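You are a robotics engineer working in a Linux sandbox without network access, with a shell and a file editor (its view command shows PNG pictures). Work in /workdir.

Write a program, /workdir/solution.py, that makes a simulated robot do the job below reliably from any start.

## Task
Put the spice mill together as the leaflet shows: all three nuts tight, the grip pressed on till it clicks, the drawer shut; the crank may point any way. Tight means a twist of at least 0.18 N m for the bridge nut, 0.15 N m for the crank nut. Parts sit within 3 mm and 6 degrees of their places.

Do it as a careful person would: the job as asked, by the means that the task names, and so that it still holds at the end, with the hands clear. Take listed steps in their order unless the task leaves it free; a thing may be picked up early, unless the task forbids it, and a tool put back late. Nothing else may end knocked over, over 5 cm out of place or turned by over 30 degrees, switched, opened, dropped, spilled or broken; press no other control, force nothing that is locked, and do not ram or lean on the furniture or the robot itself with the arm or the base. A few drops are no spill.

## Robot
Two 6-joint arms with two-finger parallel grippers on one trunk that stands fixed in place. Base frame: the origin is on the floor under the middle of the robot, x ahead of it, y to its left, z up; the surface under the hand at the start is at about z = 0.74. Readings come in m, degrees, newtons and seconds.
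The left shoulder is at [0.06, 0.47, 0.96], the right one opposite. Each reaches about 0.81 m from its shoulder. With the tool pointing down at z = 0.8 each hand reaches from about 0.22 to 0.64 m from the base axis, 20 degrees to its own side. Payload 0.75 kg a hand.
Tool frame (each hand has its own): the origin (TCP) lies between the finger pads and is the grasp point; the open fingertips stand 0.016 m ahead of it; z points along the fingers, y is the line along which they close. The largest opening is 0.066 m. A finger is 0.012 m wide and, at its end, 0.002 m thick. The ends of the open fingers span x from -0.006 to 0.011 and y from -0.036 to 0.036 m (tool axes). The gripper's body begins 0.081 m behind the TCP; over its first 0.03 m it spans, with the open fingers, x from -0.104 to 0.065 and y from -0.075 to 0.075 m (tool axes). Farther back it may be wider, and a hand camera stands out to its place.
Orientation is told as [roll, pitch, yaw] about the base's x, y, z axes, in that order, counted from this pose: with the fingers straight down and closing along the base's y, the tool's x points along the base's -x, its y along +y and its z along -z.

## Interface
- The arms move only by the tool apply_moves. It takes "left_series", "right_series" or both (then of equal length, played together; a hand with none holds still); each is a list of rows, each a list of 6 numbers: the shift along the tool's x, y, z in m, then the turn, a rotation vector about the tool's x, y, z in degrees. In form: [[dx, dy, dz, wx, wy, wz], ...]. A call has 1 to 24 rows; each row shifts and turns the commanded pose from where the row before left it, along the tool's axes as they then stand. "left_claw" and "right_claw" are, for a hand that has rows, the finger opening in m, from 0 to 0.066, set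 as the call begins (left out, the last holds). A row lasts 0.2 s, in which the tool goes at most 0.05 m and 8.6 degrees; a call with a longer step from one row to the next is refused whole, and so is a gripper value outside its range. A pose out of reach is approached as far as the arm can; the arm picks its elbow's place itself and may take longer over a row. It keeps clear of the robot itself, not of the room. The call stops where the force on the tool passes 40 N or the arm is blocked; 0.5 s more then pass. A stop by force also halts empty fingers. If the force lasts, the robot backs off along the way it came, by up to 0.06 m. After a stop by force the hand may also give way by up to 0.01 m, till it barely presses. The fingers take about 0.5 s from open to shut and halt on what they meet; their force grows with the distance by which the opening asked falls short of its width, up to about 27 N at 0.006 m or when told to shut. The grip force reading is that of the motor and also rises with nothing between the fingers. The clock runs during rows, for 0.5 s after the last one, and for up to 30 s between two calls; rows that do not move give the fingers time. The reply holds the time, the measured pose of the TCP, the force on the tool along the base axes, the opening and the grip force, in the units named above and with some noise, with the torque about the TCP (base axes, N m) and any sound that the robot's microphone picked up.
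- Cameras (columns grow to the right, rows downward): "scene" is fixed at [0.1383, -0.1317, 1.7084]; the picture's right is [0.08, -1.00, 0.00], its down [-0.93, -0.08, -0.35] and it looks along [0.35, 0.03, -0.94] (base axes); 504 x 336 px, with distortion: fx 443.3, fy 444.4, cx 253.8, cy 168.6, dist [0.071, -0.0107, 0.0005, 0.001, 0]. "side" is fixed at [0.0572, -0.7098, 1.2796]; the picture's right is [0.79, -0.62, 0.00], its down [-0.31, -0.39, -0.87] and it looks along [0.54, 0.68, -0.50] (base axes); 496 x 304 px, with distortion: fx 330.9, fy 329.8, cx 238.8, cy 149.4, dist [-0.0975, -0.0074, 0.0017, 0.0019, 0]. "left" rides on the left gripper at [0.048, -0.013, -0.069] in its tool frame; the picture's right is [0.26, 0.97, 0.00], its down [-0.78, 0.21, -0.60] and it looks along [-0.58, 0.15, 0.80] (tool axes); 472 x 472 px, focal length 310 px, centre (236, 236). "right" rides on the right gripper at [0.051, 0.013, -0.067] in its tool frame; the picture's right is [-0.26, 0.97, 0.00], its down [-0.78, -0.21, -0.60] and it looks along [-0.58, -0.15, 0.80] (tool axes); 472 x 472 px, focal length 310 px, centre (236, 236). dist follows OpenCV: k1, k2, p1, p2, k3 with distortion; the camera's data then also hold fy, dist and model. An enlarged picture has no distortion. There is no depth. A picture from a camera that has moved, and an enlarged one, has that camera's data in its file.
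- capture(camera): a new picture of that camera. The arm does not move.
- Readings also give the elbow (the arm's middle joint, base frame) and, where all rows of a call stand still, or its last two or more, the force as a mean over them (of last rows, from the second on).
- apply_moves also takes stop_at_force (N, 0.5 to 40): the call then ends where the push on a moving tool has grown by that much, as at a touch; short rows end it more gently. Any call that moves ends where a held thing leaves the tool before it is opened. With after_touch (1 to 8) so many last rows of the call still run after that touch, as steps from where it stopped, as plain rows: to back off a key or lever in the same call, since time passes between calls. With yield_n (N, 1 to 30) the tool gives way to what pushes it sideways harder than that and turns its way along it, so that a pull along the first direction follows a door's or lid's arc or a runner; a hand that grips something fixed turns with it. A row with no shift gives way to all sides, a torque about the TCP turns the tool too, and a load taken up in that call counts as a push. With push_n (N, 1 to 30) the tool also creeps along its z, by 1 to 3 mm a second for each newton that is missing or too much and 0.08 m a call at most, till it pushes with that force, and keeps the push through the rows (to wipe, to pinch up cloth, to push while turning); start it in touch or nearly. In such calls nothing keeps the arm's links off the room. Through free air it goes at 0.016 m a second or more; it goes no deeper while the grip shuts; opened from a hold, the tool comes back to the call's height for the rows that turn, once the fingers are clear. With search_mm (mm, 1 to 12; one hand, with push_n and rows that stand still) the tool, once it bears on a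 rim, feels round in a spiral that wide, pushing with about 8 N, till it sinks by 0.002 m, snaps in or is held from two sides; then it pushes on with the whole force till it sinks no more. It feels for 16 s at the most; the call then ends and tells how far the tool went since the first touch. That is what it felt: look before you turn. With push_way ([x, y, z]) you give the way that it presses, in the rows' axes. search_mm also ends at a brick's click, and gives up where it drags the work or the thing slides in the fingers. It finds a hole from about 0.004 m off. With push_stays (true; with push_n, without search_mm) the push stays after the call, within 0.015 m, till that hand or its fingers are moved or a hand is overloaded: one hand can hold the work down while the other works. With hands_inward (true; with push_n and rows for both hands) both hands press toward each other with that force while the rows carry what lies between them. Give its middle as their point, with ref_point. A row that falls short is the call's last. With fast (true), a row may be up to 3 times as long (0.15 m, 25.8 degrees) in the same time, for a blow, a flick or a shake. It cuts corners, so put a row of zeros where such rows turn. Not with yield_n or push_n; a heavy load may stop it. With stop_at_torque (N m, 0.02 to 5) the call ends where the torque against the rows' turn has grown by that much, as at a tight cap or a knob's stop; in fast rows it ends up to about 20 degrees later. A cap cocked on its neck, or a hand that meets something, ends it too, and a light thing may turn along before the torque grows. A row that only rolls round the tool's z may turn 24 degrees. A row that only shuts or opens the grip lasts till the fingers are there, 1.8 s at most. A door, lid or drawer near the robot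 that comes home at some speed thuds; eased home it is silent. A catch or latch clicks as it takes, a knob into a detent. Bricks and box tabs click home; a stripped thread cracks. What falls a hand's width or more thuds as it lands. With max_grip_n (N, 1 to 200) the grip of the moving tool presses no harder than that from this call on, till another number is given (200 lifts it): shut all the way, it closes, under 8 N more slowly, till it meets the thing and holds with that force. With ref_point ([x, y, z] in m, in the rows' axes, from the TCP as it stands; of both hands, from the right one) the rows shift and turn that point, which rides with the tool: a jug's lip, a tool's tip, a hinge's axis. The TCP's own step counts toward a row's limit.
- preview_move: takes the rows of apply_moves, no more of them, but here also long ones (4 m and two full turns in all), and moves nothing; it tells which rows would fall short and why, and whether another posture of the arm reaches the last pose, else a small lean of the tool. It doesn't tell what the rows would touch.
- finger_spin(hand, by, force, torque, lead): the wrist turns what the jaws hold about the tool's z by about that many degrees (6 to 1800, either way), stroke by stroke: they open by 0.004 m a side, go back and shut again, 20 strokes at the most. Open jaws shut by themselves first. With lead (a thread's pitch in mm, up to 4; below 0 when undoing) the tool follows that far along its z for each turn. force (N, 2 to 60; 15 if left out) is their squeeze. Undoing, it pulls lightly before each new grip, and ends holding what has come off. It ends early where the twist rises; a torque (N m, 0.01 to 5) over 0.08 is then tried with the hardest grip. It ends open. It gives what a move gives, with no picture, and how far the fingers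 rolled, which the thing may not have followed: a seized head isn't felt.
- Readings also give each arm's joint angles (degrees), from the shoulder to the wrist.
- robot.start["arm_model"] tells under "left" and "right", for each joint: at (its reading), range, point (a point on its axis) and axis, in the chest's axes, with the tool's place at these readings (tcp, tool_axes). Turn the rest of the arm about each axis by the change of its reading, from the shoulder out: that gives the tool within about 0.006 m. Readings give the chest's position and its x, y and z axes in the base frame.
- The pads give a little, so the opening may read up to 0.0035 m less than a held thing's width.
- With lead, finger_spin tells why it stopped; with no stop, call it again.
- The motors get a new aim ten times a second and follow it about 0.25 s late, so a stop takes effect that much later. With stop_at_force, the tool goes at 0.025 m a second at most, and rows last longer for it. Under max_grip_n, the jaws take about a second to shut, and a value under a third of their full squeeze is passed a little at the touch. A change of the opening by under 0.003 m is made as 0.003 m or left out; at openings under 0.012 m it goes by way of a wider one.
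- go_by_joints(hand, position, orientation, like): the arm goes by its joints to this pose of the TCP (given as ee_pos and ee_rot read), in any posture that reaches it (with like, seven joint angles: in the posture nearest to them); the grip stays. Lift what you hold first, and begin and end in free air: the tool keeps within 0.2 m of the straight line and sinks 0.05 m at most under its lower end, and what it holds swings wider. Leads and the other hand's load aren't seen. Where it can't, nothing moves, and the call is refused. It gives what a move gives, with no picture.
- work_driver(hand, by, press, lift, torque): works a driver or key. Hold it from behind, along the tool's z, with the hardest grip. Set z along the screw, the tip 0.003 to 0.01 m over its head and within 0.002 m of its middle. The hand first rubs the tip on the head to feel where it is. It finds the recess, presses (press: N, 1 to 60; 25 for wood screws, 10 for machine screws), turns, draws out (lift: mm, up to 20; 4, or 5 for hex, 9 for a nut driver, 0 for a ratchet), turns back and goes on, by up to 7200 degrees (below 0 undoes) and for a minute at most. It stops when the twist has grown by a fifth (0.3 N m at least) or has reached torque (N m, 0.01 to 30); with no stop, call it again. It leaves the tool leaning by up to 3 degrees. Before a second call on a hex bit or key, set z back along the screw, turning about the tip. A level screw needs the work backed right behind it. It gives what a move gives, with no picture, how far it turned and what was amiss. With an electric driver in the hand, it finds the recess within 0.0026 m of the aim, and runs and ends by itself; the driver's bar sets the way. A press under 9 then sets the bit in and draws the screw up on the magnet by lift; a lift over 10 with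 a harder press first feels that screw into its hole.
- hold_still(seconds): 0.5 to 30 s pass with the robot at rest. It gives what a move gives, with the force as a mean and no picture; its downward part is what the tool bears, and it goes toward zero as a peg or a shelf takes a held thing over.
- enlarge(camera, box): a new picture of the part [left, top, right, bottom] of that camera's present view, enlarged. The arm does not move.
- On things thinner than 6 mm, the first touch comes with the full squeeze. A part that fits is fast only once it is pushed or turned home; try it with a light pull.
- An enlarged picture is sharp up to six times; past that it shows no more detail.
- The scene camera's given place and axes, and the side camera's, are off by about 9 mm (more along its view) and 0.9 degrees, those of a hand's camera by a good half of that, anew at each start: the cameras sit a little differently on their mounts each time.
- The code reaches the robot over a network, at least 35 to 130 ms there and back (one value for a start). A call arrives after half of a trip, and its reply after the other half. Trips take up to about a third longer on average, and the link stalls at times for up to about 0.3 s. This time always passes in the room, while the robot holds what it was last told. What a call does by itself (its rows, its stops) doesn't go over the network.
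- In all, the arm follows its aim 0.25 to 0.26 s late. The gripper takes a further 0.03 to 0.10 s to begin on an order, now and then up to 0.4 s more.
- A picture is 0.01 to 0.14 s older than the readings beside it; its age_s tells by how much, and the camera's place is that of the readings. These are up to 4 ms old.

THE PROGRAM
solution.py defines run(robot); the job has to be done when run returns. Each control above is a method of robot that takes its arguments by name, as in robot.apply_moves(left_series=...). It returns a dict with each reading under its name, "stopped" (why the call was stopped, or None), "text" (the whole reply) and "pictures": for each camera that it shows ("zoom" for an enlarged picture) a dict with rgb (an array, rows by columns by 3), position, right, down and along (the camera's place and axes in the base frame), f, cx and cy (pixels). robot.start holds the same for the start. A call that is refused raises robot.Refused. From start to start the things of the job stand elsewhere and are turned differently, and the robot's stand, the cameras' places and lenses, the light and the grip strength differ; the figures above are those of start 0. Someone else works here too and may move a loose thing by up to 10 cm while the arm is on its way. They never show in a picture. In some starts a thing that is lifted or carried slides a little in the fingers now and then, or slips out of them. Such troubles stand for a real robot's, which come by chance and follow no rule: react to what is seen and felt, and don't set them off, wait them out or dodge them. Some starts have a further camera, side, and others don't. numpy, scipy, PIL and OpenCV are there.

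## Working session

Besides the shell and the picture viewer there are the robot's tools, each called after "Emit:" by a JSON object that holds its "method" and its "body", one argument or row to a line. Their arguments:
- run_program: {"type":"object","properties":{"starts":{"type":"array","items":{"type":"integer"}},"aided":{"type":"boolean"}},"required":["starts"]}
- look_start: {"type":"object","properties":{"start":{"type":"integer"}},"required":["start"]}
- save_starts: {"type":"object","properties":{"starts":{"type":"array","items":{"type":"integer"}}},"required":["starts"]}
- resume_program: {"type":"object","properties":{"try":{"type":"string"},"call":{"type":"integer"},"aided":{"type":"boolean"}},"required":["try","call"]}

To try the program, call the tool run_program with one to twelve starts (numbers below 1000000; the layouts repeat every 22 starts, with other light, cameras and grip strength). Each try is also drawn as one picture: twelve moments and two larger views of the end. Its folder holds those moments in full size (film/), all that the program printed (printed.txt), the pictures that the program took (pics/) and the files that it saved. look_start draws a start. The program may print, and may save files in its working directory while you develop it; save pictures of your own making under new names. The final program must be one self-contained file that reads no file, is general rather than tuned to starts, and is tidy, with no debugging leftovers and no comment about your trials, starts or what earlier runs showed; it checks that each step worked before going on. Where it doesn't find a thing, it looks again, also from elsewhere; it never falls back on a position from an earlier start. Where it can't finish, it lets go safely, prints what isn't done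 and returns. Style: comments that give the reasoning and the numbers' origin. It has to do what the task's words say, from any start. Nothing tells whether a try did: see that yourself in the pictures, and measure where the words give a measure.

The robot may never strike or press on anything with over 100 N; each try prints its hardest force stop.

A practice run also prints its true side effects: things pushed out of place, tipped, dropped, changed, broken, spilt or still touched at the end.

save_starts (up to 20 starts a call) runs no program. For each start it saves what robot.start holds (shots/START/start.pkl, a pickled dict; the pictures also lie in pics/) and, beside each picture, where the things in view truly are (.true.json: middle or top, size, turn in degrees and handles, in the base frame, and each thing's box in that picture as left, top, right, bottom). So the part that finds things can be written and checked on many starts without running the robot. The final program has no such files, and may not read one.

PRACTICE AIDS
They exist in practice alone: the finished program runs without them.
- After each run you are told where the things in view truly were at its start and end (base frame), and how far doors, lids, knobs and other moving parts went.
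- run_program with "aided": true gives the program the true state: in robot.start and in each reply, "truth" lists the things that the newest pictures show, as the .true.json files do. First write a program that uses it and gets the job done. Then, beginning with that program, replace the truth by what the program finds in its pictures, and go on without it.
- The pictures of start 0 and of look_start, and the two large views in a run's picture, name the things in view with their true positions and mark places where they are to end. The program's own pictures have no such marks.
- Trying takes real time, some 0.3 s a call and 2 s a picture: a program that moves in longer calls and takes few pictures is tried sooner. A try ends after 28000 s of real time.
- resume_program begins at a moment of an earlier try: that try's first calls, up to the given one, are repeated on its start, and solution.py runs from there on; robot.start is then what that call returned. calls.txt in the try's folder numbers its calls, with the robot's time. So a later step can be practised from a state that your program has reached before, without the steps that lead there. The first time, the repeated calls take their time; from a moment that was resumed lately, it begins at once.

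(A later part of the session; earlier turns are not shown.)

```bash
cd /workdir && ls -la . dev runs runs/009_start4
```

```text
.:
total 40
drwxr-xr-x  7 agent agent 4096 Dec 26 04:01 .
drwxr-xr-x 22 root  root  4096 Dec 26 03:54 ..
drwxr-xr-x  3 agent agent 4096 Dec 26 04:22 dev
-rw-r--r--  1 agent agent  622 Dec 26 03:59 mont.py
drwxr-xr-x  2 agent agent 4096 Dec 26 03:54 pics
drwxr-xr-x 12 agent agent 4096 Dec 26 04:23 runs
drwxr-xr-x 22 agent agent 4096 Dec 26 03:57 shots
-rw-r--r--  1 agent agent  452 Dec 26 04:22 solution.py
drwxr-xr-x  3 agent agent 4096 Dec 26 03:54 start0

dev:
total 244
drwxr-xr-x 3 agent agent   4096 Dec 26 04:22 .
drwxr-xr-x 7 agent agent   4096 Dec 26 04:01 ..
drwxr-xr-x 2 agent agent   4096 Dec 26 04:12 __pycache__
-rw-r--r-- 1 agent agent   2679 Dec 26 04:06 ba0.py
-rw-r--r-- 1 agent agent   1616 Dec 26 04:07 ba1.py
-rw-r--r-- 1 agent agent    905 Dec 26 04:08 ba2.py
-rw-r--r-- 1 agent agent   8584 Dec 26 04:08 eng.py
-rw-r--r-- 1 agent agent   1611 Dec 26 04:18 fing0.py
-rw-r--r-- 1 agent agent   1023 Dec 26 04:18 fing1.py
-rw-r--r-- 1 agent agent 134100 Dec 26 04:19 kdata.pkl
-rw-r--r-- 1 agent agent   1473 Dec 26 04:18 kfit0.py
-rw-r--r-- 1 agent agent   2381 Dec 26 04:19 kfit1.py
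-rw-r--r-- 1 agent agent   3047 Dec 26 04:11 kin.py
-rw-r--r-- 1 agent agent  34865 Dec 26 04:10 layouts.pkl
-rw-r--r-- 1 agent agent   3223 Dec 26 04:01 lib0.py
-rw-r--r-- 1 agent agent   2163 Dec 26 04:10 millpos.py
-rw-r--r-- 1 agent agent   5096 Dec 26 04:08 parts0.py
-rw-r--r-- 1 agent agent   1333 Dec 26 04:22 plotlay.py

runs:
total 48
drwxr-xr-x 12 agent agent 4096 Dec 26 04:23 .
drwxr-xr-x  7 agent agent 4096 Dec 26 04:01 ..
drwxr-xr-x  4 agent agent 4096 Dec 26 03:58 002_start17
drwxr-xr-x  4 agent agent 4096 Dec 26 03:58 003_start10
drwxr-xr-x  4 agent agent 4096 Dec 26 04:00 004_start0
drwxr-xr-x  4 agent agent 4096 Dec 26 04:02 005_start0
drwxr-xr-x  4 agent agent 4096 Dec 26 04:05 006_start0
drwxr-xr-x  4 agent agent 4096 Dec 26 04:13 007_start4
drwxr-xr-x  4 agent agent 4096 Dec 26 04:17 008_start1
drwxr-xr-x  4 agent agent 4096 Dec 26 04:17 008_start4
drwxr-xr-x  4 agent agent 4096 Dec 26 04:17 008_start6
drwxr-xr-x  4 agent agent 4096 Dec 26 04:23 009_start4

runs/009_start4:
total 2532
drwxr-xr-x  4 agent agent    4096 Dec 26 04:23 .
drwxr-xr-x 12 agent agent    4096 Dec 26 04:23 ..
-rw-r--r--  1 agent agent     361 Jan  1  1970 calls.txt
drwxr-xr-x  2 agent agent    4096 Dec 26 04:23 film
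-rw-r--r--  1 agent agent 1008590 Jan  1  1970 film.png
-rw-r--r--  1 agent agent  307935 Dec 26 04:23 g0.png
-rw-r--r--  1 agent agent  305950 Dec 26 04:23 g1.png
-rw-r--r--  1 agent agent  305958 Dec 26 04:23 g2.png
-rw-r--r--  1 agent agent  306813 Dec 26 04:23 g3.png
-rw-r--r--  1 agent agent  305588 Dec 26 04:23 g4.png
-rw-r--r--  1 agent agent   12875 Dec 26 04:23 log.pkl
drwxr-xr-x  2 agent agent    4096 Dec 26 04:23 pics
-rw-r--r--  1 agent agent       0 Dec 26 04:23 printed.txt
-rw-r--r--  1 agent agent     452 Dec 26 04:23 solution.py
```

```bash
cd /workdir && cat dev/eng.py
```

```text
import numpy as np, cv2, pickle
from scipy.spatial.transform import Rotation as Rot
from lib0 import rv, vr, Rz, Ry, Rx, Rof, rpy_of
def T(R=None,p=(0,0,0)):
    M=np.eye(4); M[:3,3]=p
    if R is not None: M[:3,:3]=R
    return M
def inv(M): return T(M[:3,:3].T,-M[:3,:3].T@M[:3,3])
def ap(M,X): return np.asarray(X)@M[:3,:3].T+M[:3,3]
def dT(x): return T(rv(x[3:6]),x[:3])
def circle(r,n=32,c=(0,0)):
    a=np.arange(n)*2*np.pi/n; return np.c_[c[0]+r*np.cos(a),c[1]+r*np.sin(a)]
def rrect(x0,x1,y0,y1,r=0,n=4):
    if r==0: return np.array([[x1,y1],[x0,y1],[x0,y0],[x1,y0]],float)
    out=[]
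    for k,(cx,cy) in enumerate(((x1-r,y1-r),(x0+r,y1-r),(x0+r,y0+r),(x1-r,y0+r))):
        a=np.radians(90*k+np.linspace(0,90,n+1)); out.append(np.c_[cx+r*np.cos(a),cy+r*np.sin(a)])
    return np.vstack(out)
def at(o,z): return np.c_[o,np.full(len(o),z)]
def prism(o,z0,z1):
    c=np.tile(o.mean(0),(len(o),1)); return np.array([at(c,z0),at(o,z0),at(o,z1),at(c,z1)])
def lathe(prof,n=32,c=(0,0)): return np.array([at(circle(r,n,c),z) for r,z in prof])
class Body:
    def __init__(s,lofts,rims=()):
        V=[];Q=[];E=[];EF=[];mat=[];nv=nq=0
        for m,L in lofts:
            K,n,_=L.shape; i=nv+np.arange(K*n).reshape(K,n); j=np.roll(i,-1,1); f=nq+np.arange((K-1)*n).reshape(K-1,n)
            V.append(L.reshape(-1,3)); Q.append(np.stack([i[:-1],j[:-1],j[1:],i[1:]],-1).reshape(-1,4)); mat+=[m]*f.size
            E+=[np.stack([i[1:-1],j[1:-1]],-1).reshape(-1,2),np.stack([i[:-1],i[1:]],-1).reshape(-1,2)]
            EF+=[np.stack([f[:-1],f[1:]],-1).reshape(-1,2),np.stack([np.roll(f,1,1),f],-1).reshape(-1,2)]
            nv+=K*n; nq+=f.size
        Vv=np.vstack(V); Q=np.vstack(Q); N=np.cross(Vv[Q[:,2]]-Vv[Q[:,0]],Vv[Q[:,3]]-Vv[Q[:,1]]); N/=np.linalg.norm(N,axis=1)[:,None]+1e-12
        E=np.vstack(E); EF=np.vstack(EF); s.n0=N[EF[:,0]]; s.n1=N[EF[:,1]]; s.sharp=(s.n0*s.n1).sum(1)<0.65
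        for C in rims:
            n=len(C); i=nv+np.arange(n); V.append(C); E=np.vstack([E,np.c_[i,np.roll(i,-1)]]); nv+=n
            up=np.tile([0,0,1.],(n,1)); s.n0=np.vstack([s.n0,up]); s.n1=np.vstack([s.n1,up]); s.sharp=np.r_[s.sharp,np.ones(n,bool)]
        s.V=np.vstack(V); s.E=E; s.tri=np.vstack([Q[:,[0,1,2]],Q[:,[0,2,3]]]); s.N=np.vstack([N,N])
class View:
    def __init__(s,p,rgb):
        s.f,s.c=p['f'],np.array([p['cx'],p['cy']])-0.5; s.rgb=rgb; s.img=cv2.GaussianBlur(rgb.astype(np.float32),(0,0),0.7)
        R=np.array([p['right'],p['down'],p['along']]).T; u,_,vt=np.linalg.svd(R); s.T=T(u@vt,p['position']*1e3)
    def px(s,X): return s.c+s.f*X[...,:2]/np.maximum(X[...,2:],1)
def samples(view,body,M,others=(),gap=5):
    eye=inv(M)[:3,3]; a,b=body.V[body.E[:,0]],body.V[body.E[:,1]]
    f0=((eye-a)*body.n0).sum(1)>0; f1=((eye-a)*body.n1).sum(1)>0
    k=np.flatnonzero((f0!=f1)|(body.sharp&f0))
    A,B=ap(M,a[k]),ap(M,b[k]); ok=(A[:,2]>5)&(B[:,2]>5); k,A,B=k[ok],A[ok],B[ok]
    L=np.minimum(np.linalg.norm(view.px(A)-view.px(B),axis=1),1500); cum=np.r_[0,np.cumsum(L)]
    pos=np.arange(gap/2,cum[-1],gap); e=np.searchsorted(cum,pos,side='right')-1; t=((pos-cum[e])/L[e])[:,None]
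    P=A[e]*(1-t)+B[e]*t; u=view.px(P); h,w=view.img.shape[:2]
    ok=(u[:,0]>3)&(u[:,0]<w-4)&(u[:,1]>3)&(u[:,1]<h-4)
    e,t,P,u=e[ok],t[ok],P[ok],u[ok]
    ok=~hidden(view,P,[(body,M),*others])
    e,t=e[ok],t[ok]; d=view.px(B[e])-view.px(A[e]); d/=np.linalg.norm(d,axis=1)[:,None]
    return body.E[k[e]],t,np.c_[d[:,1],-d[:,0]]
def hidden(view,P,bodies):
    hid=np.zeros(len(P),bool); D=(P/np.linalg.norm(P,axis=1)[:,None]).astype(np.float32); dist=np.linalg.norm(P,axis=1)[:,None]
    for b,M in bodies:
        V=ap(M,b.V)[b.tri]; det=(np.cross(V[:,0],V[:,1])*V[:,2]).sum(1); V,det=V[det<-1e-3],det[det<-1e-3]
        w=[D@(np.cross(V[:,(i+1)%3],V[:,(i+2)%3])/det[:,None]).T.astype(np.float32) for i in range(3)]
        hid|=((w[0]>=0)&(w[1]>=0)&(w[2]>=0)&((w[0]+w[1]+w[2])*(dist-1.0)>1)).any(1)
    return hid
def edges(view,u,n,reach):
    s=np.arange(-reach-2,reach+3,dtype=np.float32); tg=np.c_[-n[:,1],n[:,0]]; c=0
    for o in (-1.2,0,1.2):
        m=(u[:,None]+s[None,:,None]*n[:,None]+o*tg[:,None]).astype(np.float32); c=c+cv2.remap(view.img,m[...,0],m[...,1],cv2.INTER_LINEAR,borderMode=cv2.BORDER_REPLICATE)/3
    d=c[:,2:]-c[:,:-2]; lum=d.mean(2,keepdims=True); g=np.sqrt(lum[...,0]**2+3*((d-lum)**2).sum(2))
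    l,m,r=g[:,:-2],g[:,1:-1],g[:,2:]; peak=(m>=l)&(m>r)
    off=s[2:-2]+np.where(peak,0.5*(l-r)/np.minimum(l-2*m+r,-1e-6),0)
    rel=m/(c[:,2:-2].mean(2)+20)
    return off,np.where(peak,np.clip((rel-0.02)/0.12,0,1),0)*(1+np.minimum(rel,1))/1.3
def match(view,u,n,reach):
    off,w=edges(view,u,n,reach); sc=w*np.exp(-0.5*(off/(0.6*reach))**2); j=sc.argmax(1); i=np.arange(len(u))
    return off[i,j],np.minimum(w[i,j],1)
def fit(scene,x,prior,reaches=(12,8,5,3,2,2),gap=5,verbose=False):
    """scene(x) -> list of (view, body, cam_from_body, others)"""
    x=np.array(x,float)
    for reach in reaches:
        S=[]
        for view,body,M,oth in scene(x):
            E,t,n=samples(view,body,M,oth,gap)
            if len(E)==0: S.append((E,t,n,np.zeros(0),np.zeros(0))); continue
            u=view.px(ap(M,body.V[E[:,0]]*(1-t)+body.V[E[:,1]]*t)); off,w=match(view,u,n,reach)
            S.append((E,t,n,(u*n).sum(1)+off,w))
        def res(x):
            return np.concatenate([(v.px(ap(M,b.V[E[:,0]]*(1-t)+b.V[E[:,1]]*t))*n).sum(1)-g for (v,b,M,_),(E,t,n,g,w) in zip(scene(x),S)])
        w0=np.concatenate([s[4] for s in S]); r=res(x); p=prior(x)
        J=np.array([(res(x+0.01*e)-r)/0.01 for e in np.eye(len(x))]).T; Jp=np.array([(prior(x+0.01*e)-p)/0.01 for e in np.eye(len(x))]).T
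        d=np.zeros(len(x))
        for it in range(8):
            w=w0/(1+((r+J@d)/(0.25*reach))**2)**2 if it else w0
            H=J.T@(J*w[:,None])+Jp.T@Jp; d=-np.linalg.solve(H,J.T@(w*r)+Jp.T@p)
        x+=d; rr=r+J@d
        if verbose: print(reach,len(r),'inl',np.round((w0*(abs(rr)<1)).mean(),3),'rms',np.round(np.sqrt((w*rr**2).sum()/w.sum()),3))
    return x,np.linalg.inv(H),(w0*(abs(rr)<1)).mean()
def draw(items,sc=2):
    ims={}
    for view,body,M,oth in items:
        if id(view) not in ims: ims[id(view)]=cv2.resize(view.rgb[:,:,::-1],None,fx=sc,fy=sc,interpolation=cv2.INTER_CUBIC)
        im=ims[id(view)]; E,t,n=samples(view,body,M,oth,4)
        if len(E)==0: continue
        u=view.px(ap(M,body.V[E[:,0]]*(1-t)+body.V[E[:,1]]*t)); off,w=match(view,u,n,2)
        for p,o,k in zip(u,off,w): cv2.circle(im,tuple(np.int32(((p+0.5)*sc-0.5)*8)),6,(0,255,0) if abs(o)<1 and k>0.3 else (255,0,255),-1,cv2.LINE_AA,3)
    return list(ims.values())
def sheet(ims,cols,out,sc=1):
    ims=[cv2.resize(i,None,fx=sc,fy=sc,interpolation=cv2.INTER_AREA) for i in ims]
    h=max(i.shape[0] for i in ims); w=max(i.shape[1] for i in ims); M=np.zeros(((len(ims)+cols-1)//cols*h,cols*w,3),np.uint8)
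    for k,i in enumerate(ims): r,c=divmod(k,cols); M[r*h:r*h+i.shape[0],c*w:c*w+i.shape[1]]=i
    cv2.imwrite(out,M)
def load(run):
    out={}
    for e in pickle.load(open(f'{run}/log.pkl','rb')):
        v=View(e['pic'],cv2.imread(f"{run}/{e['name']}.png")[:,:,::-1].copy()); v.e=e; out[e['name']]=v
    return out
def omaps(view,k):
    """edge strength for 8 directions at 1/k size"""
    if not hasattr(view,'om'): view.om={}
    if k not in view.om:
        im=cv2.GaussianBlur(view.img,(0,0),0.6*k)[::k,::k]; lum=im.mean(2,keepdims=True)
        c=np.concatenate([lum,1.7*(im-lum)],2)/(lum+20); raw=np.concatenate([lum,1.7*(im-lum)],2)
        gx=cv2.Sobel(raw,cv2.CV_32F,1,0)/4/(lum+20); gy=cv2.Sobel(raw,cv2.CV_32F,0,1)/4/(lum+20)
        a,b,c=(gx*gx).sum(2),(gx*gy).sum(2),(gy*gy).sum(2); mag=np.sqrt(a+c); th=0.5*np.arctan2(2*b,a-c)
        st=np.clip((mag-0.03)/0.15,0,1)
        view.om[k]=np.array([st*(np.cos(th-i*np.pi/8)**8-0.27) for i in range(8)],np.float32)
    return view.om[k]
def slide(view,u,n,rad,k=2):
    O=omaps(view,k); r=int(rad/k); P=np.pad(O,((0,0),(r+1,r+1),(r+1,r+1))); S=np.zeros((2*r+1,2*r+1),np.float32)
    o=np.round(np.arctan2(n[:,1],n[:,0])/(np.pi/8)).astype(int)%8
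    for (x,y),i in zip(np.round(u/k).astype(int)+1,o): S+=P[i,y:y+2*r+1,x:x+2*r+1]
    j=np.unravel_index(S.argmax(),S.shape)
    return np.array([j[1]-r,j[0]-r])*k,S.max()/max(len(u),1)/0.73
def coarse(view,body,M,rad,k=2,others=(),scales=(1,)):
    best=None
    for sc in scales:
        M1=M.copy(); M1[:3,3]*=sc
        E,t,n=samples(view,body,M1,others,6); P=ap(M1,body.V[E[:,0]]*(1-t)+body.V[E[:,1]]*t); d,s=slide(view,view.px(P),n,rad,k)
        M1[:2,3]+=d*P[:,2].mean()/view.f
        if best is None or s>best[0]: best=(s,M1)
    return best[1]
```

```bash
cd /workdir && cat dev/kin.py dev/lib0.py solution.py
```

```text
import numpy as np, pickle
from lib0 import rv,vr,Rz,Ry,Rx,Rof,rpy_of
from eng import T,inv,ap,dT
from PIL import Image
SH={'left':np.array([60,470,960.]),'right':np.array([60,-470,960.])}
SG={'left':np.array([-1,1,1,-1,1,-1]),'right':np.ones(6)}
LO=np.array([-175,-104,2,-175,-105,-175]); HI=np.array([175,70,178,175,126,175])
def fk(q,name):
    R=Rz(q[0])@Ry(q[1]); p=SH[name]+R@[60,0,300]; R=R@Ry(q[2]); p=p+R@[0,0,300]; R=R@Rz(q[3])@Ry(q[4])@Rz(q[5])
    return T(R,p+R@[0,0,200])
def ik(M,name):
    w=M[:3,3]-200*M[:3,2]-SH[name]; q1=np.degrees(np.arctan2(w[1],w[0])); r=np.hypot(w[0],w[1]); d=np.linalg.norm(w); a=np.hypot(60,300)
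    c=(d*d-a*a-300**2)/(2*a*300)
    if abs(c)>1: return None
    e=np.arccos(c); b=np.degrees(np.arctan2(60,300))
    q2=np.degrees(np.arctan2(r,w[2])-np.arctan2(300*np.sin(e),a+300*np.cos(e)))-b; q3=np.degrees(e)+b
    W=(Rz(q1)@Ry(q2+q3)).T@M[:3,:3]
    return np.array([q1,q2,q3,*np.degrees([np.arctan2(W[1,2],W[0,2]),np.arccos(W[2,2]),np.arctan2(W[2,1],-W[2,0])])])
LOG=[]
def dump(): pickle.dump(LOG,open('log.pkl','wb'))
class Hand:
    def __init__(s,robot,name):
        s.robot,s.name=robot,name; s.take(robot.start); s.C=s.M.copy()
    def take(s,r):
        n=s.name; s.last=r; s.M=T(Rof(r[n+'_ee_rot']),np.array(r[n+'_ee_pos'])*1e3); s.f=np.array(r[n+'_ft_force']); s.w=r[n+'_gripper_width']*1e3
        s.qr=np.array(r[n+'_joint angles'])[[0,1,3,4,5,6]]*SG[n]; s.q=ik(s.M,n)
    def play(s,poses,claw=None,**k):
        for i in range(0,len(poses),24):
            rows=[]
            for P in poses[i:i+24]:
                D=inv(s.C)@P; rows.append([float(x) for x in (*D[:3,3]/1e3,*vr(D[:3,:3]))]); s.C=P
            a={s.name+'_series':rows}
            if claw is not None: a[s.name+'_claw']=claw/1e3
            r=s.robot.apply_moves(**a,**k); s.take(r)
            odd={k:v for k,v in r.items() if not k.startswith(('left_','right_','chest')) and k not in('t','text','pictures','truth') and v and 'allow' not in k}
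            if odd: print('   !',odd)
            if r['stopped']: s.C=s.M.copy(); break
        return r
    def line(s,P,step=30,turn=8):
        w=vr(s.C[:3,:3].T@P[:3,:3]); d=P[:3,3]-s.C[:3,3]; n=max(1,int(np.ceil(max(np.linalg.norm(d)/step,np.linalg.norm(w)/turn))))
        return [T(s.C[:3,:3]@rv(w*t),s.C[:3,3]+d*t) for t in np.arange(1,n+1)/n]
    def go(s,P,claw=None,**k): return s.play(s.line(P),claw,**k)
    def goq(s,q):
        q0=ik(s.C,s.name); n=int(np.ceil(max(np.abs(q-q0).sum()/7,1))); return s.play([fk(q0+(q-q0)*t,s.name) for t in np.arange(1,n+1)/n])
def pic(robot,cam,name,box=None,hand=None):
    r=robot.capture(camera=cam) if box is None else robot.enlarge(camera=cam,box=[int(b) for b in box])
    p=list(r['pictures'].values())[0]
    Image.fromarray(p['rgb']).save(name+'.png')
    LOG.append(dict(name=name,cam=cam,box=box,pic={k:v for k,v in p.items() if k!='rgb'},truth=r.get('truth'),hand=None if hand is None else dict(M=hand.M,C=hand.C,q=hand.q,qr=hand.qr,w=hand.w)))
    return p
def lean(p,az,tilt): return T(Rz(az)@Ry(180-tilt),p)
import numpy as np, time, os, pickle
from scipy.spatial.transform import Rotation as Rot
from PIL import Image
R0=np.diag([-1.,1,-1])
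def Rof(rpy): return Rot.from_euler('xyz',rpy,degrees=True).as_matrix()@R0
def rpy_of(R): return Rot.from_matrix(R@R0).as_euler('xyz',degrees=True)
def rv(v): return Rot.from_rotvec(np.radians(v)).as_matrix()
def vr(R): return np.degrees(Rot.from_matrix(R).as_rotvec())
def Rz(a): return rv([0,0,a])
def Ry(a): return rv([0,a,0])
def Rx(a): return rv([a,0,0])
LOG=[]
def dump():
    pickle.dump(LOG,open('log.pkl','wb'))
class Hand:
    def __init__(s,robot,name):
        s.robot,s.name=robot,name; s.take(robot.start); s.cp,s.cR=s.p.copy(),s.R.copy()
    def take(s,r):
        n=s.name; s.last=r
        s.p=np.array(r[n+'_ee_pos']); s.R=Rof(r[n+'_ee_rot']); s.f=np.array(r[n+'_ft_force']); s.w=r[n+'_gripper_width']; s.q=np.array(r[n+'_joint angles'])
    def show(s,tag=''):
        r=s.last;n=s.name
        print(f"{tag} t={r['t']} cmd {np.round(s.cp*1e3,1)} {np.round(rpy_of(s.cR),1)} at {np.round(s.p*1e3,1)} {r[n+'_ee_rot']} F {r[n+'_ft_force']} T {r[n+'_wrist_torque']} w {s.w} gf {r[n+'_grasp_force']} stop={r['stopped']}", {k:v for k,v in r.items() if not k.startswith(('left','right','chest')) and k not in('t','text','stopped','pictures','truth')})
    def rows_to(s,p,R,step=0.03,turn=8):
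        n=max(1,int(np.ceil(max(np.linalg.norm(p-s.cp)/step,np.linalg.norm(vr(s.cR.T@R))/turn))))
        w=vr(s.cR.T@R)/n; d=(p-s.cp)/n; rows=[]; Rk=s.cR
        for i in range(n):
            rows.append([float(x) for x in (*(Rk.T@d),*w)]); Rk=Rk@rv(w)
        return rows
    def play(s,rows,claw=None,**k):
        for i in range(0,len(rows),24):
            part=rows[i:i+24]; a={s.name+'_series':part}
            if claw is not None: a[s.name+'_claw']=claw
            r=s.robot.apply_moves(**a,**k); s.take(r)
            for x in part: s.cp=s.cp+s.cR@np.array(x[:3]); s.cR=s.cR@rv(x[3:])
            if r['stopped'] or k.get('push_n'):
                s.cp,s.cR=s.p.copy(),s.R.copy(); break
        return r
    def go(s,p,R=None,step=0.03,claw=None,**k):
        return s.play(s.rows_to(np.array(p,float),s.cR if R is None else R,step),claw,**k)
    def settle(s,p,R,n=3):
        p=np.array(p,float); s.go(p,R)
        for i in range(n):
            e=p-s.p
            if np.linalg.norm(e)<0.001: break
            s.go(s.cp+e,R@s.R.T@s.cR)
    def claw(s,w,**k): return s.play([[0]*6],claw=w,**k)
def pic(robot,cam,name,box=None,hand=None):
    r=robot.capture(camera=cam) if box is None else robot.enlarge(camera=cam,box=[int(b) for b in box])
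    p=list(r['pictures'].values())[0]
    Image.fromarray(p['rgb']).save(name+'.png')
    LOG.append(dict(name=name,cam=cam,box=box,pic={k:v for k,v in p.items() if k!='rgb'},truth=r.get('truth'),hand=None if hand is None else dict(p=hand.p,R=hand.R,q=hand.q,w=hand.w)))
    return p
def proj(p,X):
    d=np.array(X)-p['position']; z=d@p['along']
    return np.array([p['cx']+p['f']*(d@p['right'])/z,p['cy']+p['f']*(d@p['down'])/z])
def zoom_on(robot,cam,p,X,half,name,hand=None):
    u=np.clip(proj(p,X),half,np.array(p['rgb'].shape[1::-1])-half)
    return pic(robot,cam,name,[u[0]-half,u[1]-half,u[0]+half,u[1]+half],hand)
import sys; sys.path.insert(0,'/workdir/dev')
from kin import *
def run(robot):
    L=Hand(robot,'left'); R=Hand(robot,'right')
    L.go(lean([330,330,1000],-45,0)); R.go(lean([400,-150,950],0,0))
    L.go(lean([400,150,985],-90,52))
    for k,(az,w) in enumerate(((0,66),(90,66),(90,26),(45,26),(-90,26))):
        R.go(lean([400,-150,920],az,0),claw=w); R.play([R.C]); pic(robot,'left',f'g{k}',[86,60,386,360],hand=R); LOG[-1]['left']=L.M
    dump()
```

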